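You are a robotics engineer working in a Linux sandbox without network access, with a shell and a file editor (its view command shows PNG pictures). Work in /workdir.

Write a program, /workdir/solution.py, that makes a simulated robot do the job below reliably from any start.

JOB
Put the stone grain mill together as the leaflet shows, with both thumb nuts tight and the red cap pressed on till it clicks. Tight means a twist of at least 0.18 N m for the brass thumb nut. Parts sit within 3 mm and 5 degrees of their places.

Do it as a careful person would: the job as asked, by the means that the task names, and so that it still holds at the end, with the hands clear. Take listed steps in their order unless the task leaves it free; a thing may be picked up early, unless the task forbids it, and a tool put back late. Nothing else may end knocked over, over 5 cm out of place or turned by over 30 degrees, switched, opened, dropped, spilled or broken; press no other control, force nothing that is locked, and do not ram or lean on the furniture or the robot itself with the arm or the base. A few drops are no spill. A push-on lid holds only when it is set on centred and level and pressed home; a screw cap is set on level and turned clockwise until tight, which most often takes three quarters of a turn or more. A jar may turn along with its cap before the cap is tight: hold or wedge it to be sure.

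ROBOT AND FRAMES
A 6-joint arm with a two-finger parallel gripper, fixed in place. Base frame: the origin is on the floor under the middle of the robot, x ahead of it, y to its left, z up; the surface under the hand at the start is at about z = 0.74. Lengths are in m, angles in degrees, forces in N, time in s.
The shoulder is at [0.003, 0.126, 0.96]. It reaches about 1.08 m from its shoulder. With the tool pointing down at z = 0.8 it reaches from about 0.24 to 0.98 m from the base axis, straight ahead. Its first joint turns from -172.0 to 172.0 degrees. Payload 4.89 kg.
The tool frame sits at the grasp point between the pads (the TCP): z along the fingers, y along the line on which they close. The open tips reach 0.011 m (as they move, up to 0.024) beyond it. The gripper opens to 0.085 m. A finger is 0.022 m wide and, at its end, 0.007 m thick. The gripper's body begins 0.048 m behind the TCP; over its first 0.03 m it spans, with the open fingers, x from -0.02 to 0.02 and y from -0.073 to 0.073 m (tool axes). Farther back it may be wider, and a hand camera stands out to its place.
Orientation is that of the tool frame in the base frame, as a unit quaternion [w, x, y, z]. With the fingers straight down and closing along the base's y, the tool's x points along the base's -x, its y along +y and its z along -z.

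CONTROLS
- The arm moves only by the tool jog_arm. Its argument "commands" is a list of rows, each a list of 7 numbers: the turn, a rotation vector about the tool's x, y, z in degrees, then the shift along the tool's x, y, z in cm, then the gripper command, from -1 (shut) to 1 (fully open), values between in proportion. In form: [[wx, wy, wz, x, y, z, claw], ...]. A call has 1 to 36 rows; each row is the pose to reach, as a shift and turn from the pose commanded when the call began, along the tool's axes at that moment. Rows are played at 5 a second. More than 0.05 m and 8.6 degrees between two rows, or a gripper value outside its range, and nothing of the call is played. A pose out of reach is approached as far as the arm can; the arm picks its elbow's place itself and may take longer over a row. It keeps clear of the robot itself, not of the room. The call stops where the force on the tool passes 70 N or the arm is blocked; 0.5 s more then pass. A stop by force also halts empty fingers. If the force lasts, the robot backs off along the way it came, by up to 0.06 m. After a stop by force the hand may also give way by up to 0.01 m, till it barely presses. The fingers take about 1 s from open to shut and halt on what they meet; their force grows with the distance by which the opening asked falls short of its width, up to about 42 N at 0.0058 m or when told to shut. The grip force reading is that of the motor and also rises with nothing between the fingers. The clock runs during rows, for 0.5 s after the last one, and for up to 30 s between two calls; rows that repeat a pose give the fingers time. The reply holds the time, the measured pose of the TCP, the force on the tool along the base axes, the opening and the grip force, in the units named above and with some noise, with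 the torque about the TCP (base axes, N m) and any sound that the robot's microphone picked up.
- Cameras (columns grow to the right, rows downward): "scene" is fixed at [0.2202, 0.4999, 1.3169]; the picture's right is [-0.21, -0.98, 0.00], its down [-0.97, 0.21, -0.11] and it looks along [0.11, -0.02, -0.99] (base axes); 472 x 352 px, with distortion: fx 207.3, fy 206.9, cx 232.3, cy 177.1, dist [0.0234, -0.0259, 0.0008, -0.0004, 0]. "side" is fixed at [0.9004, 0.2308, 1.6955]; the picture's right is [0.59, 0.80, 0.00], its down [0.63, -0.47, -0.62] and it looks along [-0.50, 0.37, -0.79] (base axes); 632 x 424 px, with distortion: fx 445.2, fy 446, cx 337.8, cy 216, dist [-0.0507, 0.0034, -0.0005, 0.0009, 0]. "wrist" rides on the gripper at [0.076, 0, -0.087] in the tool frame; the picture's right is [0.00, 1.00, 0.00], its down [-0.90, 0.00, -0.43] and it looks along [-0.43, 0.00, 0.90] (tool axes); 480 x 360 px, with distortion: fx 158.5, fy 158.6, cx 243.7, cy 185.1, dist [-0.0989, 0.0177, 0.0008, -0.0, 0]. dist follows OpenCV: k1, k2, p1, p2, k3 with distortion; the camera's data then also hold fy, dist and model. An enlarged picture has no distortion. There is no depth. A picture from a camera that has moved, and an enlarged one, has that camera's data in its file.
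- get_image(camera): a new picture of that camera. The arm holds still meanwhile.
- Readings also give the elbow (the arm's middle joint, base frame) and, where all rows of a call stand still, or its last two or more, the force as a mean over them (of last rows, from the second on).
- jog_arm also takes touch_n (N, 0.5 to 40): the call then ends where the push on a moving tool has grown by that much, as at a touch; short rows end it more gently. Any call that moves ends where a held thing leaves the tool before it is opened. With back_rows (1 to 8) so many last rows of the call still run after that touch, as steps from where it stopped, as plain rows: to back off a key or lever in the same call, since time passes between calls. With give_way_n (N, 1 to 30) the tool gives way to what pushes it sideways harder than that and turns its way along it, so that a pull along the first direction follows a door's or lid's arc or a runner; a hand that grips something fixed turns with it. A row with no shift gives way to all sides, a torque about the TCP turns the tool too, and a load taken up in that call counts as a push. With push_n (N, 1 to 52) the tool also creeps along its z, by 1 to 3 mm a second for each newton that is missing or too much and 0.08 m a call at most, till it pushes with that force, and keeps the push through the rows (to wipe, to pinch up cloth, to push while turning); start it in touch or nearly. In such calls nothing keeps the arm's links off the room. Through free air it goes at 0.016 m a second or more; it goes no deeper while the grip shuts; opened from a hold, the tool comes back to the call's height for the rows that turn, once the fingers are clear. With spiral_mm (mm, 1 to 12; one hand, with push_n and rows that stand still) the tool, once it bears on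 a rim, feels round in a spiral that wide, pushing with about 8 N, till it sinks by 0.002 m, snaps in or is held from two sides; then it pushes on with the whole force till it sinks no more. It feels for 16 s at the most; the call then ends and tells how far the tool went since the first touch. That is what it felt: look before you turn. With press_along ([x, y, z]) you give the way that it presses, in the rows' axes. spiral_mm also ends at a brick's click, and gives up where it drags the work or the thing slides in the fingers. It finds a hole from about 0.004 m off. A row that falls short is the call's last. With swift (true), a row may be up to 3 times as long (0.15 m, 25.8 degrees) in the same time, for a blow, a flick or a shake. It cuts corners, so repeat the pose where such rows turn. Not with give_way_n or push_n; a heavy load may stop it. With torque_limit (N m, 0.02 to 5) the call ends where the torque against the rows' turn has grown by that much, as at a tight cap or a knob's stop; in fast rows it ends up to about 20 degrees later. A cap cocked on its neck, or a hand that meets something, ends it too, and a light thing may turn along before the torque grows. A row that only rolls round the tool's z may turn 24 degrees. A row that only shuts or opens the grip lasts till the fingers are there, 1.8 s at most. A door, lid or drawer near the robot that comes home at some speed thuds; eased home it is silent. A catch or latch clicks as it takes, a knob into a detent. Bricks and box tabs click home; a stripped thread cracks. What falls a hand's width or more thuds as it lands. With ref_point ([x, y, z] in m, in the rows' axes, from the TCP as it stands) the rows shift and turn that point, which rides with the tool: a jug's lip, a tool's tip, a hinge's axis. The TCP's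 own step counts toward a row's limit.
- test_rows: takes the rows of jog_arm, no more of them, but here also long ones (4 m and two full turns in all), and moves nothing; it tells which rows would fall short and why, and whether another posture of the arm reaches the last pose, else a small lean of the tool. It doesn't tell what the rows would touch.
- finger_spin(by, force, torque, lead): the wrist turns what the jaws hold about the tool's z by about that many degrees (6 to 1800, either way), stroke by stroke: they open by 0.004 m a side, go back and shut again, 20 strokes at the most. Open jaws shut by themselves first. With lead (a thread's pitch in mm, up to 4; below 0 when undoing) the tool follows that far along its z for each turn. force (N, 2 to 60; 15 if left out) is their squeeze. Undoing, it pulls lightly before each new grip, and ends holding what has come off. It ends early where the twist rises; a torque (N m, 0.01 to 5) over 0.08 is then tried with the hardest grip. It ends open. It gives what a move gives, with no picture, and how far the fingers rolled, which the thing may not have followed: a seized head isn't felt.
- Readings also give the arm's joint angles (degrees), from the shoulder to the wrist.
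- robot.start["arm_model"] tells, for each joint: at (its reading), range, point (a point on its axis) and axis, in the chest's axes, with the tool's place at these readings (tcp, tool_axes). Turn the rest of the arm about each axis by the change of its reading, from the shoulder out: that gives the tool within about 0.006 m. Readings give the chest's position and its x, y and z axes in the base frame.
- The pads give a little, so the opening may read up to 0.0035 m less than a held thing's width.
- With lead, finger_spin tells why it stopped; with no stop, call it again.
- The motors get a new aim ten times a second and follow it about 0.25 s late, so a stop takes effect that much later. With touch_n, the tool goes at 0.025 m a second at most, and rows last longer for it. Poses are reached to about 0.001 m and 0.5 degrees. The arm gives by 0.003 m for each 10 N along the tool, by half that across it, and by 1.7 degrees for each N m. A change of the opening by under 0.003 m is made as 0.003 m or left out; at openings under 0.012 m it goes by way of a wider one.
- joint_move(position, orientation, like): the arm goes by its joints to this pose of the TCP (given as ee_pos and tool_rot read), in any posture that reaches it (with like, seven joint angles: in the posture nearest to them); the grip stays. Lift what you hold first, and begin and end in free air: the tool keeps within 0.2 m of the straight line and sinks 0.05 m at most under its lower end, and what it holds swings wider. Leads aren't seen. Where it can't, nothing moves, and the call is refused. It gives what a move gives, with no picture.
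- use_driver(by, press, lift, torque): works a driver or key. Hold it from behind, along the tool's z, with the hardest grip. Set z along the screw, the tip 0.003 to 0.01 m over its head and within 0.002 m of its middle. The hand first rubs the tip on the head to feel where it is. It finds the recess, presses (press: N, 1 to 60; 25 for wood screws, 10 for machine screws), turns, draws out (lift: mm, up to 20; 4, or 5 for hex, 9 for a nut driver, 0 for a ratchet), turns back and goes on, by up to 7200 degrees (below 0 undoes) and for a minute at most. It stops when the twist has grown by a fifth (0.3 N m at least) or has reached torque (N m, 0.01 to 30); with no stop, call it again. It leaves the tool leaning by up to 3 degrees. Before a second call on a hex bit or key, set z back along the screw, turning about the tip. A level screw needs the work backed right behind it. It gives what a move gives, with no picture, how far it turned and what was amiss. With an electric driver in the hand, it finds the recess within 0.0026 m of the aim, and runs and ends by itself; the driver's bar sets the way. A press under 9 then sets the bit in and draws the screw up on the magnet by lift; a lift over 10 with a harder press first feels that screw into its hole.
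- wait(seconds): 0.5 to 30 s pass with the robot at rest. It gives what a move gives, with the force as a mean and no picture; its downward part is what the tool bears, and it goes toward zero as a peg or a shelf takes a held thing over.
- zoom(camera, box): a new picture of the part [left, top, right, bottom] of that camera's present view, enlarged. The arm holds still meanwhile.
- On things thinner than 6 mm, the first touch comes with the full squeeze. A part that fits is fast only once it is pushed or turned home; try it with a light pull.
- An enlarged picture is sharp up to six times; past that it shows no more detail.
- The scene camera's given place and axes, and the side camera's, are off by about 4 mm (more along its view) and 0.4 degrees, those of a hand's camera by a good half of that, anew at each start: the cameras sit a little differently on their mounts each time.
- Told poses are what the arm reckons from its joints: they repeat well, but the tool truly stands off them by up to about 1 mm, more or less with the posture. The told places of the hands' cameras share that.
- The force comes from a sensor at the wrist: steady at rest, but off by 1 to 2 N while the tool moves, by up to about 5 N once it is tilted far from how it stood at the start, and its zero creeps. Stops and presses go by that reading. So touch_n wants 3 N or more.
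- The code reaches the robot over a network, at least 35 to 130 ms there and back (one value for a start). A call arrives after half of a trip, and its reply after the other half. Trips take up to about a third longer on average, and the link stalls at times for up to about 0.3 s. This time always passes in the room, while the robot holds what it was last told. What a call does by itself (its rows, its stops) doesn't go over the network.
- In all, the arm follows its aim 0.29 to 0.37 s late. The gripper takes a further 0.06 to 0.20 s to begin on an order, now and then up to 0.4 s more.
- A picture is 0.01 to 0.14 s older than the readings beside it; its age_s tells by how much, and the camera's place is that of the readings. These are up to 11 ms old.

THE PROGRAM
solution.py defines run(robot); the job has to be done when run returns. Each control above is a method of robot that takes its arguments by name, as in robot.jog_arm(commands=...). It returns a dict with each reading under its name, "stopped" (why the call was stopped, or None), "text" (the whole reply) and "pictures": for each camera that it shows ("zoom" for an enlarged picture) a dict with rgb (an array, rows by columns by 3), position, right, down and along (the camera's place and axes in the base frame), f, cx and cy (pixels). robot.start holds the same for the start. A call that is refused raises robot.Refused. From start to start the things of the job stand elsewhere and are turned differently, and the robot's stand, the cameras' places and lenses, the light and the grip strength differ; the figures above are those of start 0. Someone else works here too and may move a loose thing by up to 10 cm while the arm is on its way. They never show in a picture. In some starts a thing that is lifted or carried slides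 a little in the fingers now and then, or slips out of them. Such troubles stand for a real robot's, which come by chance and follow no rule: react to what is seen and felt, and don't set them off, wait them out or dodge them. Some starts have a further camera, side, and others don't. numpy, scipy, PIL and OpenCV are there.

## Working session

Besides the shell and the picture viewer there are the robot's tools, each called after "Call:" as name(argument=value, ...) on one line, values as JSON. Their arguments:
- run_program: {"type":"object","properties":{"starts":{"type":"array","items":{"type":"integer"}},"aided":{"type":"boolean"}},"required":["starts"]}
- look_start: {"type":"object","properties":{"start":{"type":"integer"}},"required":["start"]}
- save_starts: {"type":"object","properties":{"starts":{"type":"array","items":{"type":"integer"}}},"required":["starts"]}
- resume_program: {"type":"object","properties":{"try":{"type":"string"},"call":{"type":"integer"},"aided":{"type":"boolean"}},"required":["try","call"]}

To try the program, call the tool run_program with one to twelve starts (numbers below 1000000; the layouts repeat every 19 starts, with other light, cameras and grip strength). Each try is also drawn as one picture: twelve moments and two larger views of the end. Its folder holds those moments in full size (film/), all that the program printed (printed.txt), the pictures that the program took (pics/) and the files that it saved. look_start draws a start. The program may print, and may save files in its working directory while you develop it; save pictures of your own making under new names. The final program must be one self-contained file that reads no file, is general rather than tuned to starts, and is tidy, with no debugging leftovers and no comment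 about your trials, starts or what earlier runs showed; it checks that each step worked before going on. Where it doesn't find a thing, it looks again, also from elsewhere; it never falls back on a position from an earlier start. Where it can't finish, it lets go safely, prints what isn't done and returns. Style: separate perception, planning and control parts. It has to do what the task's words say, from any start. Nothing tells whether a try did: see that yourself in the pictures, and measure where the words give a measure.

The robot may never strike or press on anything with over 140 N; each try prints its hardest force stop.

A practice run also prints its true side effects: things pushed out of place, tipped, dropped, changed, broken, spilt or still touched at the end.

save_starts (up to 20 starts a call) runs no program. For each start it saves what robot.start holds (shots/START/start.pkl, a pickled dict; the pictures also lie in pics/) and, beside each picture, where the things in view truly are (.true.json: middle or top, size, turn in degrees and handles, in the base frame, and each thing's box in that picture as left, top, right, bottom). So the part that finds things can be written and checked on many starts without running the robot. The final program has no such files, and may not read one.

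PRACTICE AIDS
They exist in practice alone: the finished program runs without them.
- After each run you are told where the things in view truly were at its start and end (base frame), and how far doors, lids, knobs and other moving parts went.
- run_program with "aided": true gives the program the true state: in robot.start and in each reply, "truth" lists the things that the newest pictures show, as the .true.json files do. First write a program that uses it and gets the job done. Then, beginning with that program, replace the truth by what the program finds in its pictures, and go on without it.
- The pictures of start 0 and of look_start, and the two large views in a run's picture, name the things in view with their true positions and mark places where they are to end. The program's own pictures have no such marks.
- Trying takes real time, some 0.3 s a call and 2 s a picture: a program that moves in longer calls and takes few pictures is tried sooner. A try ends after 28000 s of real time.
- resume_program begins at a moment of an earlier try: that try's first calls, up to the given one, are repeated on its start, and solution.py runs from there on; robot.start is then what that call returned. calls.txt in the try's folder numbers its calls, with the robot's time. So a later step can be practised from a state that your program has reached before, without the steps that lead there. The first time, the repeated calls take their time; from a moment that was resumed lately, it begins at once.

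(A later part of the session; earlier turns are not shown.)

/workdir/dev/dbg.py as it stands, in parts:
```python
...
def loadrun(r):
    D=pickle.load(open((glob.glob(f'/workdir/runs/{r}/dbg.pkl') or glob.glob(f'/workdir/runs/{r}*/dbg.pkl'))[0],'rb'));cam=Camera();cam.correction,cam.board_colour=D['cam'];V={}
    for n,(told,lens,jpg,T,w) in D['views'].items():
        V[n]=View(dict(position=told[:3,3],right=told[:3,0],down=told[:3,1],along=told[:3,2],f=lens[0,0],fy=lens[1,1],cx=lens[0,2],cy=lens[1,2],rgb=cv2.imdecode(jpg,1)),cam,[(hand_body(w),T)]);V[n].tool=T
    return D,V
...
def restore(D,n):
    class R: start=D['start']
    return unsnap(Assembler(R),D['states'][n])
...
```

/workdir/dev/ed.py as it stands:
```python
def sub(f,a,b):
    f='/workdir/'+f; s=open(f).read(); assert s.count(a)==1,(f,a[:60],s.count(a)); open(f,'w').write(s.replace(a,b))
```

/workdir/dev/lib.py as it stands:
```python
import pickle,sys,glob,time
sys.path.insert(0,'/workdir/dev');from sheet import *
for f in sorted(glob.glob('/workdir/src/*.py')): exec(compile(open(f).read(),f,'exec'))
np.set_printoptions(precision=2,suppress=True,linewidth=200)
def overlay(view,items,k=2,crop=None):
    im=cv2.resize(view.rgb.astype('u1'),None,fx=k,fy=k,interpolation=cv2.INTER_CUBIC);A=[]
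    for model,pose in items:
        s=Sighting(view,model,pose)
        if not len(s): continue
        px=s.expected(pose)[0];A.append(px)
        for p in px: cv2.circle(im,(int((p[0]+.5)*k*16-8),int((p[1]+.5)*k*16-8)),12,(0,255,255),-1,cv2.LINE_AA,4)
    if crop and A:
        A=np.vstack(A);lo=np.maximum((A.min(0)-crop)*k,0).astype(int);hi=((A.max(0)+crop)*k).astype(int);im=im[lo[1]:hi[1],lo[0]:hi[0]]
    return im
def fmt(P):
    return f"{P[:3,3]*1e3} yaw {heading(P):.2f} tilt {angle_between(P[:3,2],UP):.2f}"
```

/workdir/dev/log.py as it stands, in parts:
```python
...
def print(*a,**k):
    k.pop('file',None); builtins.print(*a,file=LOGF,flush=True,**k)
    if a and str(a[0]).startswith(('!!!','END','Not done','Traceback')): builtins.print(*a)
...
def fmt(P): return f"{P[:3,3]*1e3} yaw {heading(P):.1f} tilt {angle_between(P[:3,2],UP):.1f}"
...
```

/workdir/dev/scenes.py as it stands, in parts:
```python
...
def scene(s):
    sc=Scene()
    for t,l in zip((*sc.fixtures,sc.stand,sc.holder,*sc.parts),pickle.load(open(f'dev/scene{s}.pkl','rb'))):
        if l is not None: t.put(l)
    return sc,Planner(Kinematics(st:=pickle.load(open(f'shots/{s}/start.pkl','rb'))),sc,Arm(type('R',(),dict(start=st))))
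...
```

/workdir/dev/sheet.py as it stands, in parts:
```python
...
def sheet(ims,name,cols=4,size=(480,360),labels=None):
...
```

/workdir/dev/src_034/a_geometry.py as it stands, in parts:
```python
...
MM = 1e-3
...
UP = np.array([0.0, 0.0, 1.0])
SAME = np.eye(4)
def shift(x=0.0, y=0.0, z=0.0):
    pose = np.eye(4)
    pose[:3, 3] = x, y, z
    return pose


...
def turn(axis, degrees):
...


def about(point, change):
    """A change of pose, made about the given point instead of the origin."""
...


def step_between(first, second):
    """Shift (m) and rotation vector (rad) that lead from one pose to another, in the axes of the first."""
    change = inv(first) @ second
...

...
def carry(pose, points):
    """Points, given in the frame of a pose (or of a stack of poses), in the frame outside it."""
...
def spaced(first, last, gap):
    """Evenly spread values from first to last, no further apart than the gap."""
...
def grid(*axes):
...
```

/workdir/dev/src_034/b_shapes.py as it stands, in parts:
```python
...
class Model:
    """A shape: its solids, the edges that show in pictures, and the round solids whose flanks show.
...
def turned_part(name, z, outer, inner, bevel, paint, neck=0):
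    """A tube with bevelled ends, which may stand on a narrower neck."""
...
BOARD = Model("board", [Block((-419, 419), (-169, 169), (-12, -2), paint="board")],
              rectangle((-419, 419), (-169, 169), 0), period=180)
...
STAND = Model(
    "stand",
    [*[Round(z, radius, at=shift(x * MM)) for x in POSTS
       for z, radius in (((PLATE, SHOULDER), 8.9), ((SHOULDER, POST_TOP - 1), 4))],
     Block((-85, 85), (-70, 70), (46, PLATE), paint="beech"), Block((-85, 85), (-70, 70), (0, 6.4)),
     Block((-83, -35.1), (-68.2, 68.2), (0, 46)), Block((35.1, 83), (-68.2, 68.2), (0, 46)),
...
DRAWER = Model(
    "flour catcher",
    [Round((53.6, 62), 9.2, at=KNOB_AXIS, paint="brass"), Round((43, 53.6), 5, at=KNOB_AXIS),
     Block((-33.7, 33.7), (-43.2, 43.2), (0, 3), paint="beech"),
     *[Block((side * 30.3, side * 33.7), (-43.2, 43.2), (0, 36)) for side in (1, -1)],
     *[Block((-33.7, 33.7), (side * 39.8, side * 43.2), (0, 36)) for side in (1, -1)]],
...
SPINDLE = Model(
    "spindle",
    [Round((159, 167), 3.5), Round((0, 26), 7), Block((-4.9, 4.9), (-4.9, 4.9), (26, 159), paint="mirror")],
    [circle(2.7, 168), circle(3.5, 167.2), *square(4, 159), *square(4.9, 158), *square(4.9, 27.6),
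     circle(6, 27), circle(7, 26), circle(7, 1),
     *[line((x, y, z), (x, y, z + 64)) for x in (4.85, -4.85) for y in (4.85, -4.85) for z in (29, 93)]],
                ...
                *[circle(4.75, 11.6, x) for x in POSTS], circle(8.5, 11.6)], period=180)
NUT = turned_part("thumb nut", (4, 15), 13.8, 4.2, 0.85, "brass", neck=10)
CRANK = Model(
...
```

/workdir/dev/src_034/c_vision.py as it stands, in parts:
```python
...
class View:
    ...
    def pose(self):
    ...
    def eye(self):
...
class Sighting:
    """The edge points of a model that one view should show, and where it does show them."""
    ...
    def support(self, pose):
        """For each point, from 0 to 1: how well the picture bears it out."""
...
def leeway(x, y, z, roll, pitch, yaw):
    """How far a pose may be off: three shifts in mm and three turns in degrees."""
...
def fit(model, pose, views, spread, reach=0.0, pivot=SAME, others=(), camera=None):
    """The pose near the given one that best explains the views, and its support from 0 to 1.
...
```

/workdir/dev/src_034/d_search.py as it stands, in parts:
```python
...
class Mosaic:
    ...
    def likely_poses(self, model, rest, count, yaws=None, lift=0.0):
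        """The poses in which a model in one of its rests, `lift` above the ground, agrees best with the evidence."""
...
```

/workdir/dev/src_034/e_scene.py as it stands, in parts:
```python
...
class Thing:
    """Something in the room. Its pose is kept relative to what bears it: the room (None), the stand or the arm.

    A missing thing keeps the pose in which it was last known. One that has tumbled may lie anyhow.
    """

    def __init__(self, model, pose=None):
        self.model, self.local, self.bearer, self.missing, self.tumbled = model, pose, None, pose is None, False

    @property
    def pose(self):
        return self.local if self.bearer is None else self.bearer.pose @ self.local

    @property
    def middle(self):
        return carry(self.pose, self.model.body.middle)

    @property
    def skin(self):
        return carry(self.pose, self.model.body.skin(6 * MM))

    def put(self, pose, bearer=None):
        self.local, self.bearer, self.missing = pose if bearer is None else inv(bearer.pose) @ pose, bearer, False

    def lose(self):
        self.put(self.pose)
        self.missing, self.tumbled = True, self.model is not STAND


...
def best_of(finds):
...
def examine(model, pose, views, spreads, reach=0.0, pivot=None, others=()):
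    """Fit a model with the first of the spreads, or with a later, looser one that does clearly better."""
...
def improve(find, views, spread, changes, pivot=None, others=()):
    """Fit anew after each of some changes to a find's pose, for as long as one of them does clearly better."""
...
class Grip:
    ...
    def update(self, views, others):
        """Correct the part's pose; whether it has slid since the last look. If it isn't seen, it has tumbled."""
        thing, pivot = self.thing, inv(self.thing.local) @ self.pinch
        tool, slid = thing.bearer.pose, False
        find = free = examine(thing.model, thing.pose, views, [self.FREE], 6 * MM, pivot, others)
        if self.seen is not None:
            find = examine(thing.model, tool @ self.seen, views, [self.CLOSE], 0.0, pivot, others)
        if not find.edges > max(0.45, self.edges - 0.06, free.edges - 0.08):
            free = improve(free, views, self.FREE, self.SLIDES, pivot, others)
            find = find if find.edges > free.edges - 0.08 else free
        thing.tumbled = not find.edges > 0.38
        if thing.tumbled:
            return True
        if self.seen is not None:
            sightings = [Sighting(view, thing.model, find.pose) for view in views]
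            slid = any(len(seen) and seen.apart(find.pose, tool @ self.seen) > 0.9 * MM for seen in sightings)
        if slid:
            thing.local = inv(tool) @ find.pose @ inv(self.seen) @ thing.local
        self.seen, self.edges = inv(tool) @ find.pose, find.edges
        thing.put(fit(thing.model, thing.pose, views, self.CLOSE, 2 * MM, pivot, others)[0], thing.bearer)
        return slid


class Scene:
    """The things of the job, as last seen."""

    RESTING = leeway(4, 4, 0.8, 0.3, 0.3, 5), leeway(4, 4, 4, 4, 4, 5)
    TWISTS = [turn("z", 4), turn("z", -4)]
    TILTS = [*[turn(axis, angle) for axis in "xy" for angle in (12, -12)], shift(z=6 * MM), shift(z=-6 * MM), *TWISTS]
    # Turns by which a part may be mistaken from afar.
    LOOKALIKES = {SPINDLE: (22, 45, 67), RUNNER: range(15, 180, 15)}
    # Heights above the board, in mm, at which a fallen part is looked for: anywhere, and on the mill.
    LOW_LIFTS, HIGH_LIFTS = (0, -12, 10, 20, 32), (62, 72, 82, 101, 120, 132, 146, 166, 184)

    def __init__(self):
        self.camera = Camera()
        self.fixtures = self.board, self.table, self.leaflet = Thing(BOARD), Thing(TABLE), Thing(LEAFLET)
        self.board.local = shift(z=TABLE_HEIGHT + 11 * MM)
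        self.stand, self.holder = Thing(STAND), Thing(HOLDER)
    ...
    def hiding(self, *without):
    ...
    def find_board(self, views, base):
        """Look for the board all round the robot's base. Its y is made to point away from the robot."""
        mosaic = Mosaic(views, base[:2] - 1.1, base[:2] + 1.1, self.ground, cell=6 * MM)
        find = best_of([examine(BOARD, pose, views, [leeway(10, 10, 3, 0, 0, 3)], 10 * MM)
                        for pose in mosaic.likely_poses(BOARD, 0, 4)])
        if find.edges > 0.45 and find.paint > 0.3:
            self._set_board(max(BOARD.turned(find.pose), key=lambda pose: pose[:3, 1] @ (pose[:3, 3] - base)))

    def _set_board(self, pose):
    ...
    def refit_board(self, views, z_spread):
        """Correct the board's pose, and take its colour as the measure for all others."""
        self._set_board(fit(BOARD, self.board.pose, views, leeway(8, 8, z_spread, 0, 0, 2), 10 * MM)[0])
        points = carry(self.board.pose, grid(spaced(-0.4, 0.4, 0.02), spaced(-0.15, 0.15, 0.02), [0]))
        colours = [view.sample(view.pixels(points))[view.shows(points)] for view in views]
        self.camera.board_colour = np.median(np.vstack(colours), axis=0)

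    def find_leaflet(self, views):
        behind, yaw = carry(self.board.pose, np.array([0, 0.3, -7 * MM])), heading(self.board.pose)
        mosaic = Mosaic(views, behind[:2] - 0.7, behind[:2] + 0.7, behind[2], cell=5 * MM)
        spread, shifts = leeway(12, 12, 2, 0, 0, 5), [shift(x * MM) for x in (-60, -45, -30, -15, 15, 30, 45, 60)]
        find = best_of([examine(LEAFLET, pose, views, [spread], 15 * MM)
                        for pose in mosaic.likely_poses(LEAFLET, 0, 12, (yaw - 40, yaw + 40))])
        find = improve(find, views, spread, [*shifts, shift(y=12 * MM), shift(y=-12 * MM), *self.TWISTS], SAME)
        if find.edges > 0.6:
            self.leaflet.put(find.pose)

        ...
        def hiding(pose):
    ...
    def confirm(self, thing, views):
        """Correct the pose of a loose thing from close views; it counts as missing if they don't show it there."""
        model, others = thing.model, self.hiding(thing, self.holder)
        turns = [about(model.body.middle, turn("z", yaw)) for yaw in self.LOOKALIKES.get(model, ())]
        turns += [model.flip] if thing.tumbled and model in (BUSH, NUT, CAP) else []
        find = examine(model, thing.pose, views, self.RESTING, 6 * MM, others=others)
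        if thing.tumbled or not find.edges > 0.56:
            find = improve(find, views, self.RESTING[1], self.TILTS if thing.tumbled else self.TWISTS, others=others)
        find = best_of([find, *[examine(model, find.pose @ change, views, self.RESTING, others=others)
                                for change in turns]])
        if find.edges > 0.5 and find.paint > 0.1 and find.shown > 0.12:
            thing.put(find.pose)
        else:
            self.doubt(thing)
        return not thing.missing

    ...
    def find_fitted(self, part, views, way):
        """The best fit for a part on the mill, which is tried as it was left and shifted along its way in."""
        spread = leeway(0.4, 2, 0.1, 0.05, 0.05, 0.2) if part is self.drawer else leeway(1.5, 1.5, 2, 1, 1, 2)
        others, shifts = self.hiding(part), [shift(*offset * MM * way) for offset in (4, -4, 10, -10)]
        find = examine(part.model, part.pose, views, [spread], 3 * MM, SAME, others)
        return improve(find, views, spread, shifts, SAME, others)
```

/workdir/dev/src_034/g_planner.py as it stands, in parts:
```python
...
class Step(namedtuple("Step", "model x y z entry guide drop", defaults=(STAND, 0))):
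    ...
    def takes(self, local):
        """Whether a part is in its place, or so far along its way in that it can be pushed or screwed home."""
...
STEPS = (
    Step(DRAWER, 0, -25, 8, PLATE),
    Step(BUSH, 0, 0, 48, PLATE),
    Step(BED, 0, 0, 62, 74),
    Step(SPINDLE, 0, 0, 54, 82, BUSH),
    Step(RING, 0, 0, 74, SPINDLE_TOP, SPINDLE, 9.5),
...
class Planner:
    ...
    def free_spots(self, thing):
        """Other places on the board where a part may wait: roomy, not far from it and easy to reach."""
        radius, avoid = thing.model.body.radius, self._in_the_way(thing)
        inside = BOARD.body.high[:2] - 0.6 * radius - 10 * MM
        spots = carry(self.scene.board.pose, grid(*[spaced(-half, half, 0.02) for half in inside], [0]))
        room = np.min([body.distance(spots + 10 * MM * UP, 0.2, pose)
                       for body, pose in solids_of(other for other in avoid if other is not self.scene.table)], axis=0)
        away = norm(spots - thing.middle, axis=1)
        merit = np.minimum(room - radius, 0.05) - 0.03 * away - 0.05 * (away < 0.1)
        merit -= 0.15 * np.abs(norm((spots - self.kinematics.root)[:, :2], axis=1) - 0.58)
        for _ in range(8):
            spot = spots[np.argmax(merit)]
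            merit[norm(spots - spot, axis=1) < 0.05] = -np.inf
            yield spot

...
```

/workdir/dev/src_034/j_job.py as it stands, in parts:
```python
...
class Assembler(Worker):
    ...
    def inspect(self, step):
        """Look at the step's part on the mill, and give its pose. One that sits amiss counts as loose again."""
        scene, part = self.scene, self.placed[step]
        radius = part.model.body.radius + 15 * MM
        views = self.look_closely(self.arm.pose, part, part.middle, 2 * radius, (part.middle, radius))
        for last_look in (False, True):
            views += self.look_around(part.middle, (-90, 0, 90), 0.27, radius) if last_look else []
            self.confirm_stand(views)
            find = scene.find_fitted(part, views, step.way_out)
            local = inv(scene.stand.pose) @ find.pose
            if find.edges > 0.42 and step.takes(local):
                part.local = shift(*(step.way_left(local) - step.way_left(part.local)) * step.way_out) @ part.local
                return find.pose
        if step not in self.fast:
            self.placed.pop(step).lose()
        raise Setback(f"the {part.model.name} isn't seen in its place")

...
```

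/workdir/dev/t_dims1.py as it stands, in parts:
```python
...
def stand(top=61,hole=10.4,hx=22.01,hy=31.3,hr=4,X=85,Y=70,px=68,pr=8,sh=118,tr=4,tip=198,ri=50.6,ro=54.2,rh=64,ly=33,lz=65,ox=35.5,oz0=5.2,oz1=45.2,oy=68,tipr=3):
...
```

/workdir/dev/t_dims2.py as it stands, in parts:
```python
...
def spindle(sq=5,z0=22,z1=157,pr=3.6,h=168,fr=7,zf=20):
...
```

```bash
cd /workdir; python3 - <<'E'
exec(open('/workdir/dev/dbg.py').read().split("if __name__")[0])
D,V=loadrun('034_start128')
ims=[];lab=[]
for n,name,P,P0,vs in D['ov']:
    if n in (621,652) and name=='thumb nut' and P[2,2]>0:
        views=[V[k] for k in vs]
        F=P@about(9.5*MM*UP,turn('x',180))
        f=examine(NUT,F,views,Scene.RESTING)
        print(n,f.edges,f.paint,f.pose[:3,3],P[:3,3])
        for v in views:
            e=[]
            for pts,tan in [*NUT.edges,*NUT.underside]:
                s=Sighting(v,Model('x',NUT.body.solids,[(pts,tan)]),f.pose)
                e.append('%d:%.2f'%(len(s),s.support(f.pose).mean() if len(s) else 0))
            print(e)
            ims.append(overlay(v,[(NUT,f.pose)]));lab.append(v.n)
sheet(ims,'/workdir/m1.png',cols=2,size=(800,600),labels=lab)
E
```

```text
621 0.5554511073417179 0.5608824320226354 [0.59 0.71 0.77] [0.59 0.71 0.75]
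['0:0.00', '28:0.60', '0:0.00', '6:0.84', '57:0.62', '41:0.36', '54:0.76', '21:0.66', '38:0.75', '21:0.32']Traceback (most recent call last):
  File "<stdin>", line 16, in <module>
AttributeError: 'View' object has no attribute 'n'
```

View /workdir/m1.png

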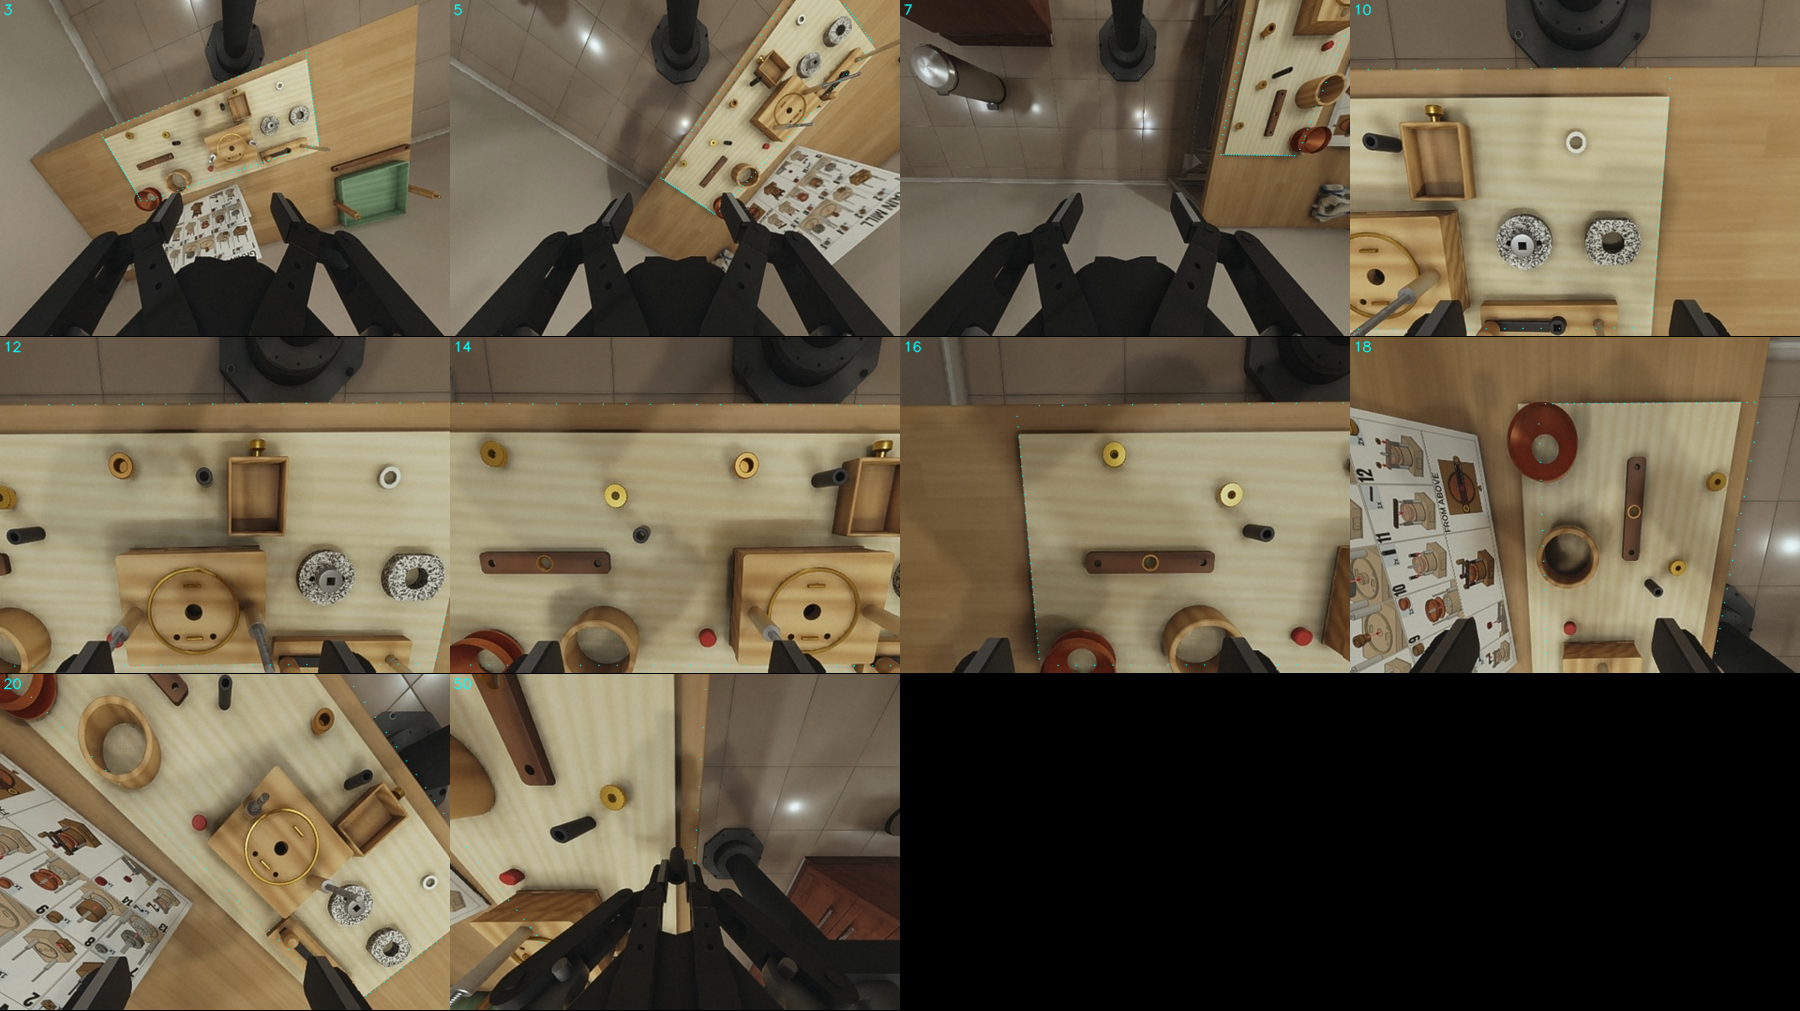

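```bash
cd /workdir; python3 - <<'E'
exec(open('/workdir/dev/dbg.py').read().split("if __name__")[0])
D,V=loadrun('034_start128')
ims=[];lab=[];done=set()
for n,name,P,P0,vs in D['ov']:
    if n in (621,652,692) and name=='thumb nut' and n not in done:
        done.add(n)
        views=[V[k] for k in vs]
        F=P@about(9.5*MM*UP,turn('x',180)) if P[2,2]>0 else P
        f=examine(NUT,F,views,Scene.RESTING)
        print(n,f.edges,f.paint,f.pose[:3,3]*1e3,P[:3,3]*1e3)
        for k,v in zip(vs,views):
            e=[]
            for pts,tan in [*NUT.edges,*NUT.underside]:
                s=Sighting(v,Model('x',NUT.body.solids,[(pts,tan)]),f.pose)
                e.append('%d:%.2f'%(len(s),s.support(f.pose).mean() if len(s) else 0))
            print(e)
            ims.append(overlay(v,[(NUT,f.pose)]));lab.append(k)
sheet(ims,'/workdir/m1.png',cols=3,size=(600,450),labels=lab)
E
```

```text
621 0.5554511073417179 0.5608824320226354 [594.47 711.69 768.03] [594.54 711.6  749.43]
['0:0.00', '28:0.60', '0:0.00', '6:0.84', '57:0.62', '41:0.36', '54:0.76', '21:0.66', '38:0.75', '21:0.32']
['0:0.00', '29:0.58', '0:0.00', '5:0.84', '57:0.61', '41:0.24', '54:0.70', '21:0.55', '38:0.68', '22:0.11']
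652 0.5413817745992049 0.5205088395621991 [565.81 671.82 767.64] [565.91 671.84 748.87]
['8:0.78', '30:0.64', '0:0.00', '0:0.00', '52:0.59', '41:0.42', '47:0.54', '21:0.79', '38:0.60', '22:0.33']
['0:0.00', '28:0.58', '0:0.00', '5:0.84', '57:0.62', '41:0.26', '54:0.71', '21:0.57', '38:0.73', '21:0.08']
692 0.49440558240133275 0.5196302936414174 [206.2  691.63 950.43] [205.98 691.58 950.67]
['16:0.80', '29:0.76', '0:0.00', '0:0.00', '43:0.48', '41:0.35', '40:0.39', '21:0.57', '38:0.63', '22:0.26']
['15:0.75', '30:0.77', '0:0.00', '0:0.00', '44:0.58', '41:0.29', '40:0.42', '21:0.53', '38:0.43', '22:0.32']
```

View /workdir/m1.png

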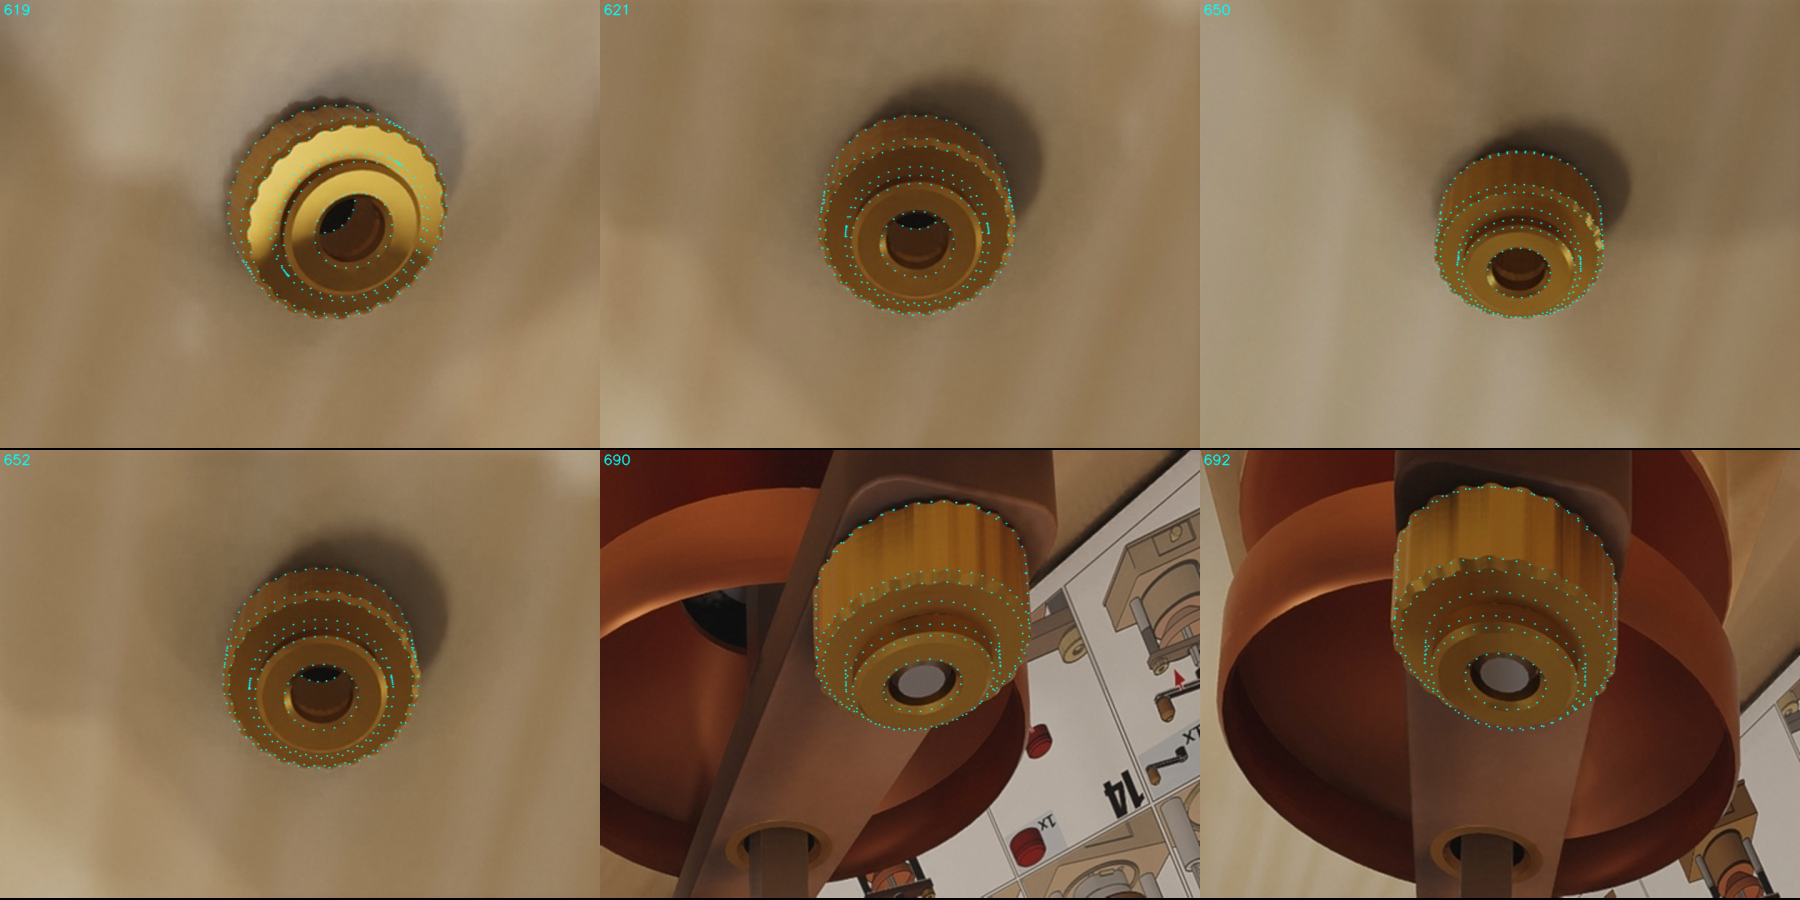

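```bash
cd /workdir; python3 - <<'E'
exec(open('/workdir/dev/dbg.py').read().split("if __name__")[0])
D,V=loadrun('034_start128')
cases=[];done=set()
for n,name,P,P0,vs in D['ov']:
    if n in (621,652,692) and name=='thumb nut' and n not in done:
        done.add(n); cases.append((P@about(9.5*MM*UP,turn('x',180)) if P[2,2]>0 else P,[V[k] for k in vs]))
for foot in (3,3.5,4,4.5,5):
    for neck in (8.4,8.7,9,9.3):
        M=turned_part("thumb nut", (foot, 15), 13.8, 4.2, 0.85, "brass", neck=neck)
        print(foot,neck,['%.2f z%.1f'%(f.edges,f.pose[2,3]*1e3) for f in (examine(M,F,v,Scene.RESTING) for F,v in cases)])
print(restore(D,'end').scene.ground)
E
```

```text
3 8.4 ['0.66 z767.6', '0.60 z767.0', '0.47 z949.8']
3 8.7 ['0.68 z767.6', '0.62 z767.2', '0.49 z949.6']
3 9 ['0.68 z767.9', '0.62 z767.4', '0.53 z950.4']
3 9.3 ['0.67 z767.5', '0.62 z767.4', '0.52 z950.6']
3.5 8.4 ['0.66 z767.8', '0.61 z767.1', '0.51 z950.2']
3.5 8.7 ['0.68 z767.8', '0.63 z767.4', '0.53 z950.3']
3.5 9 ['0.69 z768.0', '0.63 z767.4', '0.54 z950.6']
3.5 9.3 ['0.67 z767.6', '0.62 z767.4', '0.51 z950.5']
4 8.4 ['0.65 z768.1', '0.61 z767.5', '0.49 z950.4']
4 8.7 ['0.68 z768.0', '0.63 z767.6', '0.54 z950.3']
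4 9 ['0.69 z768.1', '0.63 z767.6', '0.55 z950.7']
4 9.3 ['0.67 z767.6', '0.61 z767.5', '0.53 z950.6']
4.5 8.4 ['0.65 z768.2', '0.59 z767.7', '0.45 z950.6']
4.5 8.7 ['0.68 z768.2', '0.62 z767.5', '0.48 z950.4']
4.5 9 ['0.68 z768.1', '0.63 z767.7', '0.54 z950.5']
4.5 9.3 ['0.67 z767.9', '0.61 z767.6', '0.52 z950.6']
5 8.4 ['0.65 z768.4', '0.58 z768.0', '0.42 z950.2']
5 8.7 ['0.67 z768.5', '0.59 z766.8', '0.44 z949.8']
5 9 ['0.67 z768.2', '0.60 z767.5', '0.48 z950.5']
5 9.3 ['0.67 z768.1', '0.60 z767.7', '0.47 z950.4']
0.7526453387092881
```

```bash
cd /workdir; python3 - <<'E'
exec(open('/workdir/dev/ed.py').read())
sub('src/b_shapes.py','0.85, "brass", neck=10)','0.85, "brass", neck=9)')
sub('src/e_scene.py','''    @property
    def sure(self):
        return self.edges > 0.5 and self.paint > 0.25 and self.shown > (0.1 if self.model is STAND else 0.2)
''','''    @property
    def plainness(self):
        """How plainly the edges show, allowing for the faint ones of the upright spindle, which mirrors the room."""
        return self.edges + 0.1 * (self.model is SPINDLE and self.pose[2, 2] > 0.99)

    @property
    def telling(self):
        """Whether enough of the shape shows to tell it; any straight edge may pass for a bit of the spindle."""
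        return self.shown > {STAND: 0.1, SPINDLE: 0.35}.get(self.model, 0.2)

    @property
    def sure(self):
        return self.plainness > 0.5 and self.paint > 0.25 and self.telling
''')
sub('src/e_scene.py','''        find = best_of([find, *[examine(model, find.pose @ change, views, self.RESTING, others=others)
                                for change in turns]])
        if find.edges > 0.5 and find.paint > 0.1 and find.shown > 0.12:
''','''        find = best_of([find, *[examine(model, find.pose @ change, views, self.RESTING, 4 * MM, others=others)
                                for change in turns]])
        if find.plainness > 0.5 and find.paint > 0.1 and find.telling:
''')
sub('src/e_scene.py','''        thing.put(fit(thing.model, thing.pose, views, self.CLOSE, 2 * MM, pivot, others)[0], thing.bearer)
''','''        pose, edges = fit(thing.model, thing.pose, views, self.CLOSE, 2 * MM, pivot, others)
        thing.put(pose if edges > find.edges - 0.1 else find.pose, thing.bearer)
''')
sub('src/e_scene.py','''        self._set_board(fit(BOARD, self.board.pose, views, leeway(8, 8, z_spread, 0, 0, 2), 10 * MM)[0])
''','''        spread = leeway(8, 8, z_spread, 0, 0, 2)
        find = examine(BOARD, self.board.pose, views, [spread], 10 * MM, SAME)
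        self._set_board(improve(find, views, spread, self.SHIFTS, SAME).pose)
''')
sub('src/e_scene.py','''        if find.edges > 0.45 and find.paint > 0.3:
            self._set_board(''','''        find = improve(find, views, spread, self.SHIFTS, SAME)
        if find.edges > 0.45 and find.paint > 0.3:
            self._set_board(''')
sub('src/e_scene.py','''        find = best_of([examine(BOARD, pose, views, [leeway(10, 10, 3, 0, 0, 3)], 10 * MM)
                        for pose in mosaic.likely_poses(BOARD, 0, 4)])
''','''        spread = leeway(10, 10, 3, 0, 0, 3)
        find = best_of([examine(BOARD, pose, views, [spread], 10 * MM) for pose in mosaic.likely_poses(BOARD, 0, 4)])
''')
sub('src/e_scene.py','''        spread, shifts = leeway(12, 12, 2, 0, 0, 5), [shift(x * MM) for x in (-60, -45, -30, -15, 15, 30, 45, 60)]
''','''        spread = leeway(12, 12, 2, 0, 0, 5)
''')
sub('src/e_scene.py','''[*shifts, shift(y=12 * MM), shift(y=-12 * MM), *self.TWISTS], SAME)''','''self.SHIFTS + self.TWISTS, SAME)''')
sub('src/e_scene.py','''    # Turns by which a part may be mistaken from afar.
''','''    # Shifts by which a large rectangle may be mistaken, when some other straight edge is taken for one of its own.
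    SHIFTS = [shift(*way * 15 * MM * count) for way in np.eye(3)[:2] for count in (-4, -3, -2, -1, 1, 2, 3, 4)]
    # Turns by which a part may be mistaken from afar.
''')
sub('src/j_job.py','''            if find.edges > 0.42 and step.takes(local):''','''            if find.plainness > (0.42 if step.model is DRAWER else 0.53 - 0.05 * last_look) and step.takes(local):''')
E
grep -n -A12 "^inspect \['hopper" runs/034_start130/log.txt | cut -c1-170 | head -30; cat dev/build.sh; cat dev/lib.py | head -30
```

```text
204:inspect ['hopper'] #383 t=759
205-    see stand #388 e0.64 p0.70 s0.69 d[-0.01  0.51 -0.07 -0.03 -0.06  0.06]
206-    see hopper #388 e0.45 p0.76 s0.69 d[-2.57 -0.15  1.45  0.81  0.54 -0.25]
207-    improved hopper e0.50 p0.80 s0.69 d[-0.49 -0.75 -7.67 -1.34  0.23  0.61]
208-    see stand #395 e0.67 p0.61 s0.69 d[-0.12  0.15 -0.29 -0.04 -0.14  0.01]
209-    see hopper #395 e0.45 p0.77 s0.68 d[-2.69 -0.25 -0.73  0.01 -1.51 -0.4 ]
210-  INSPECT hopper [ 1.22 -1.61 -0.72  1.3   0.77 -0.3 ]
211-  TRUE copper hopper [  3.  -7. 144.] foot 108 yaw -7.0 tilt 9 | stand [0.38, 0.62, 0.851] 0.0
212-do ['sleeve'] #395 t=776
213-    see stand #401 e0.74 p0.54 s0.53 d[-0.03 -0.05  0.87 -0.11  0.03 -0.05]
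214-pick ['sleeve'] #401 t=787
215-    see sleeve #406 e0.74 p0.68 s1.29 d[-0.22  0.74  0.12 -0.13  0.04  1.6 ]
216-    review stand e0.66 p0.73 s0.45
#!/bin/bash
# usage: build.sh [extra dev files...]
cd /workdir; cat src/*.py "$@" > solution.py; python3 -c "import ast;ast.parse(open('solution.py').read())"; wc -l solution.py
import pickle,sys,glob,time
sys.path.insert(0,'/workdir/dev');from sheet import *
for f in sorted(glob.glob('/workdir/src/*.py')): exec(compile(open(f).read(),f,'exec'))
np.set_printoptions(precision=2,suppress=True,linewidth=200)
def overlay(view,items,k=2,crop=None):
    im=cv2.resize(view.rgb.astype('u1'),None,fx=k,fy=k,interpolation=cv2.INTER_CUBIC);A=[]
    for model,pose in items:
        s=Sighting(view,model,pose)
        if not len(s): continue
        px=s.expected(pose)[0];A.append(px)
        for p in px: cv2.circle(im,(int((p[0]+.5)*k*16-8),int((p[1]+.5)*k*16-8)),12,(0,255,255),-1,cv2.LINE_AA,4)
    if crop and A:
        A=np.vstack(A);lo=np.maximum((A.min(0)-crop)*k,0).astype(int);hi=((A.max(0)+crop)*k).astype(int);im=im[lo[1]:hi[1],lo[0]:hi[0]]
    return im
def fmt(P):
    return f"{P[:3,3]*1e3} yaw {heading(P):.2f} tilt {angle_between(P[:3,2],UP):.2f}"
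```

```bash
cd /workdir; python3 - <<'E'
exec(open('/workdir/dev/ed.py').read())
sub('src/e_scene.py','''        """The best fit for a part on the mill, which is tried as it was left and shifted along its way in."""
''','''        """The best fit for a part on the mill, which is tried as it was left, shifted along its way in, and cocked."""
''')
sub('src/e_scene.py','''        return improve(find, views, spread, shifts, SAME, others)
''','''        find = improve(find, views, spread, shifts, SAME, others)
        if part is not self.drawer and not find.plainness > 0.58:
            find = improve(find, views, self.RESTING[1], self.TILTS, others=others)
        return find
''')
E
python3 - <<'E'
exec(open('/workdir/dev/dbg.py').read().split("if __name__")[0])
D,V=loadrun('034_start130')
w=restore(D,383); sc=w.scene; st=STEPS[7]; part=w.placed[st]
for ns in ([k for k in V if 383<k<388],[k for k in V if 383<k<395 and k!=388]):
    f=sc.find_fitted(part,[V[k] for k in ns],UP); L=inv(sc.stand.pose)@f.pose
    print(ns,f.edges,fmt(L),st.takes(L))
# in hand
w=restore(D,331); sc=w.scene
print(w.held.model.name)
for n in (334,341):
    w.arm.reading=dict(w.arm.reading); T=V[n].tool; w.arm.reading['ee_pos']=T[:3,3]; w.arm.reading['tool_rot']=np.roll(Rotation.from_matrix(T[:3,:3]).as_quat(),1)
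    l=w.held.local; print(w.grip.update([V[n]],sc.hiding()), step_between(l,w.held.local)*[1e3,1e3,1e3,57,57,57])
D,V=loadrun('034_start128')
for n,vs in ((616,(619,621)),(647,(650,652))):
    w=restore(D,n); sc=w.scene; t=[t for t in sc.loose if t.model is NUT][0]
    print(t.tumbled,sc.confirm(t,[V[k] for k in vs]),fmt(t.pose))
D,V=loadrun('034_start131')
w=restore(D,32); sc=w.scene; ns=[k for k in sorted(V) if k<32]
t0=time.time(); sc.find_board([V[k] for k in ns[:3]],np.zeros(3)); print(fmt(sc.board.pose),time.time()-t0)
w=restore(D,32); sc=w.scene;t0=time.time(); sc.refit_board([V[k] for k in ns[3:10]],5); print(fmt(sc.board.pose),time.time()-t0)
E
```

```text
[385, 387] 0.7886623935578715 [  4.65 -10.32 117.73] yaw 118.01 tilt 8.84 False
[385, 387, 390, 392, 394] 0.7665261928909508 [  4.51 -10.27 117.73] yaw 123.01 tilt 8.84 False
hopper
False [-5.58  1.15 -2.98  1.3   0.88 -0.99]
False [-0.25  0.36 -0.05  0.32  0.64  0.18]
True True [594.16 711.46 767.17] yaw 1.10 tilt 179.65
True True [564.99 671.71 766.39] yaw 0.73 tilt 179.81
[332.24 598.33 748.46] yaw -0.08 tilt 0.00 1.7990248203277588
[332.11 600.65 752.32] yaw -0.05 tilt 0.00 2.696140766143799
```

```bash
cd /workdir; python3 - <<'E'
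exec(open('/workdir/dev/ed.py').read())
sub('src/g_planner.py','''        spots = carry(self.scene.board.pose, grid(*[spaced(-half, half, 0.02) for half in inside], [0]))
''','''        places = grid(*[spaced(-half, half, 0.02) for half in inside], [0])
        spots = carry(self.scene.board.pose, places)
''')
sub('src/g_planner.py','''        away = norm(spots - thing.middle, axis=1)
''','''        # The table ends just beyond the near edge of the board.
        room = np.minimum(room, places[:, 1] + BOARD.body.high[1] + 15 * MM)
        away = norm(spots - thing.middle, axis=1)
''')
E
awk 'length>120' src/*.py; dev/build.sh dev/log.py
```

```text
2503 solution.py
```

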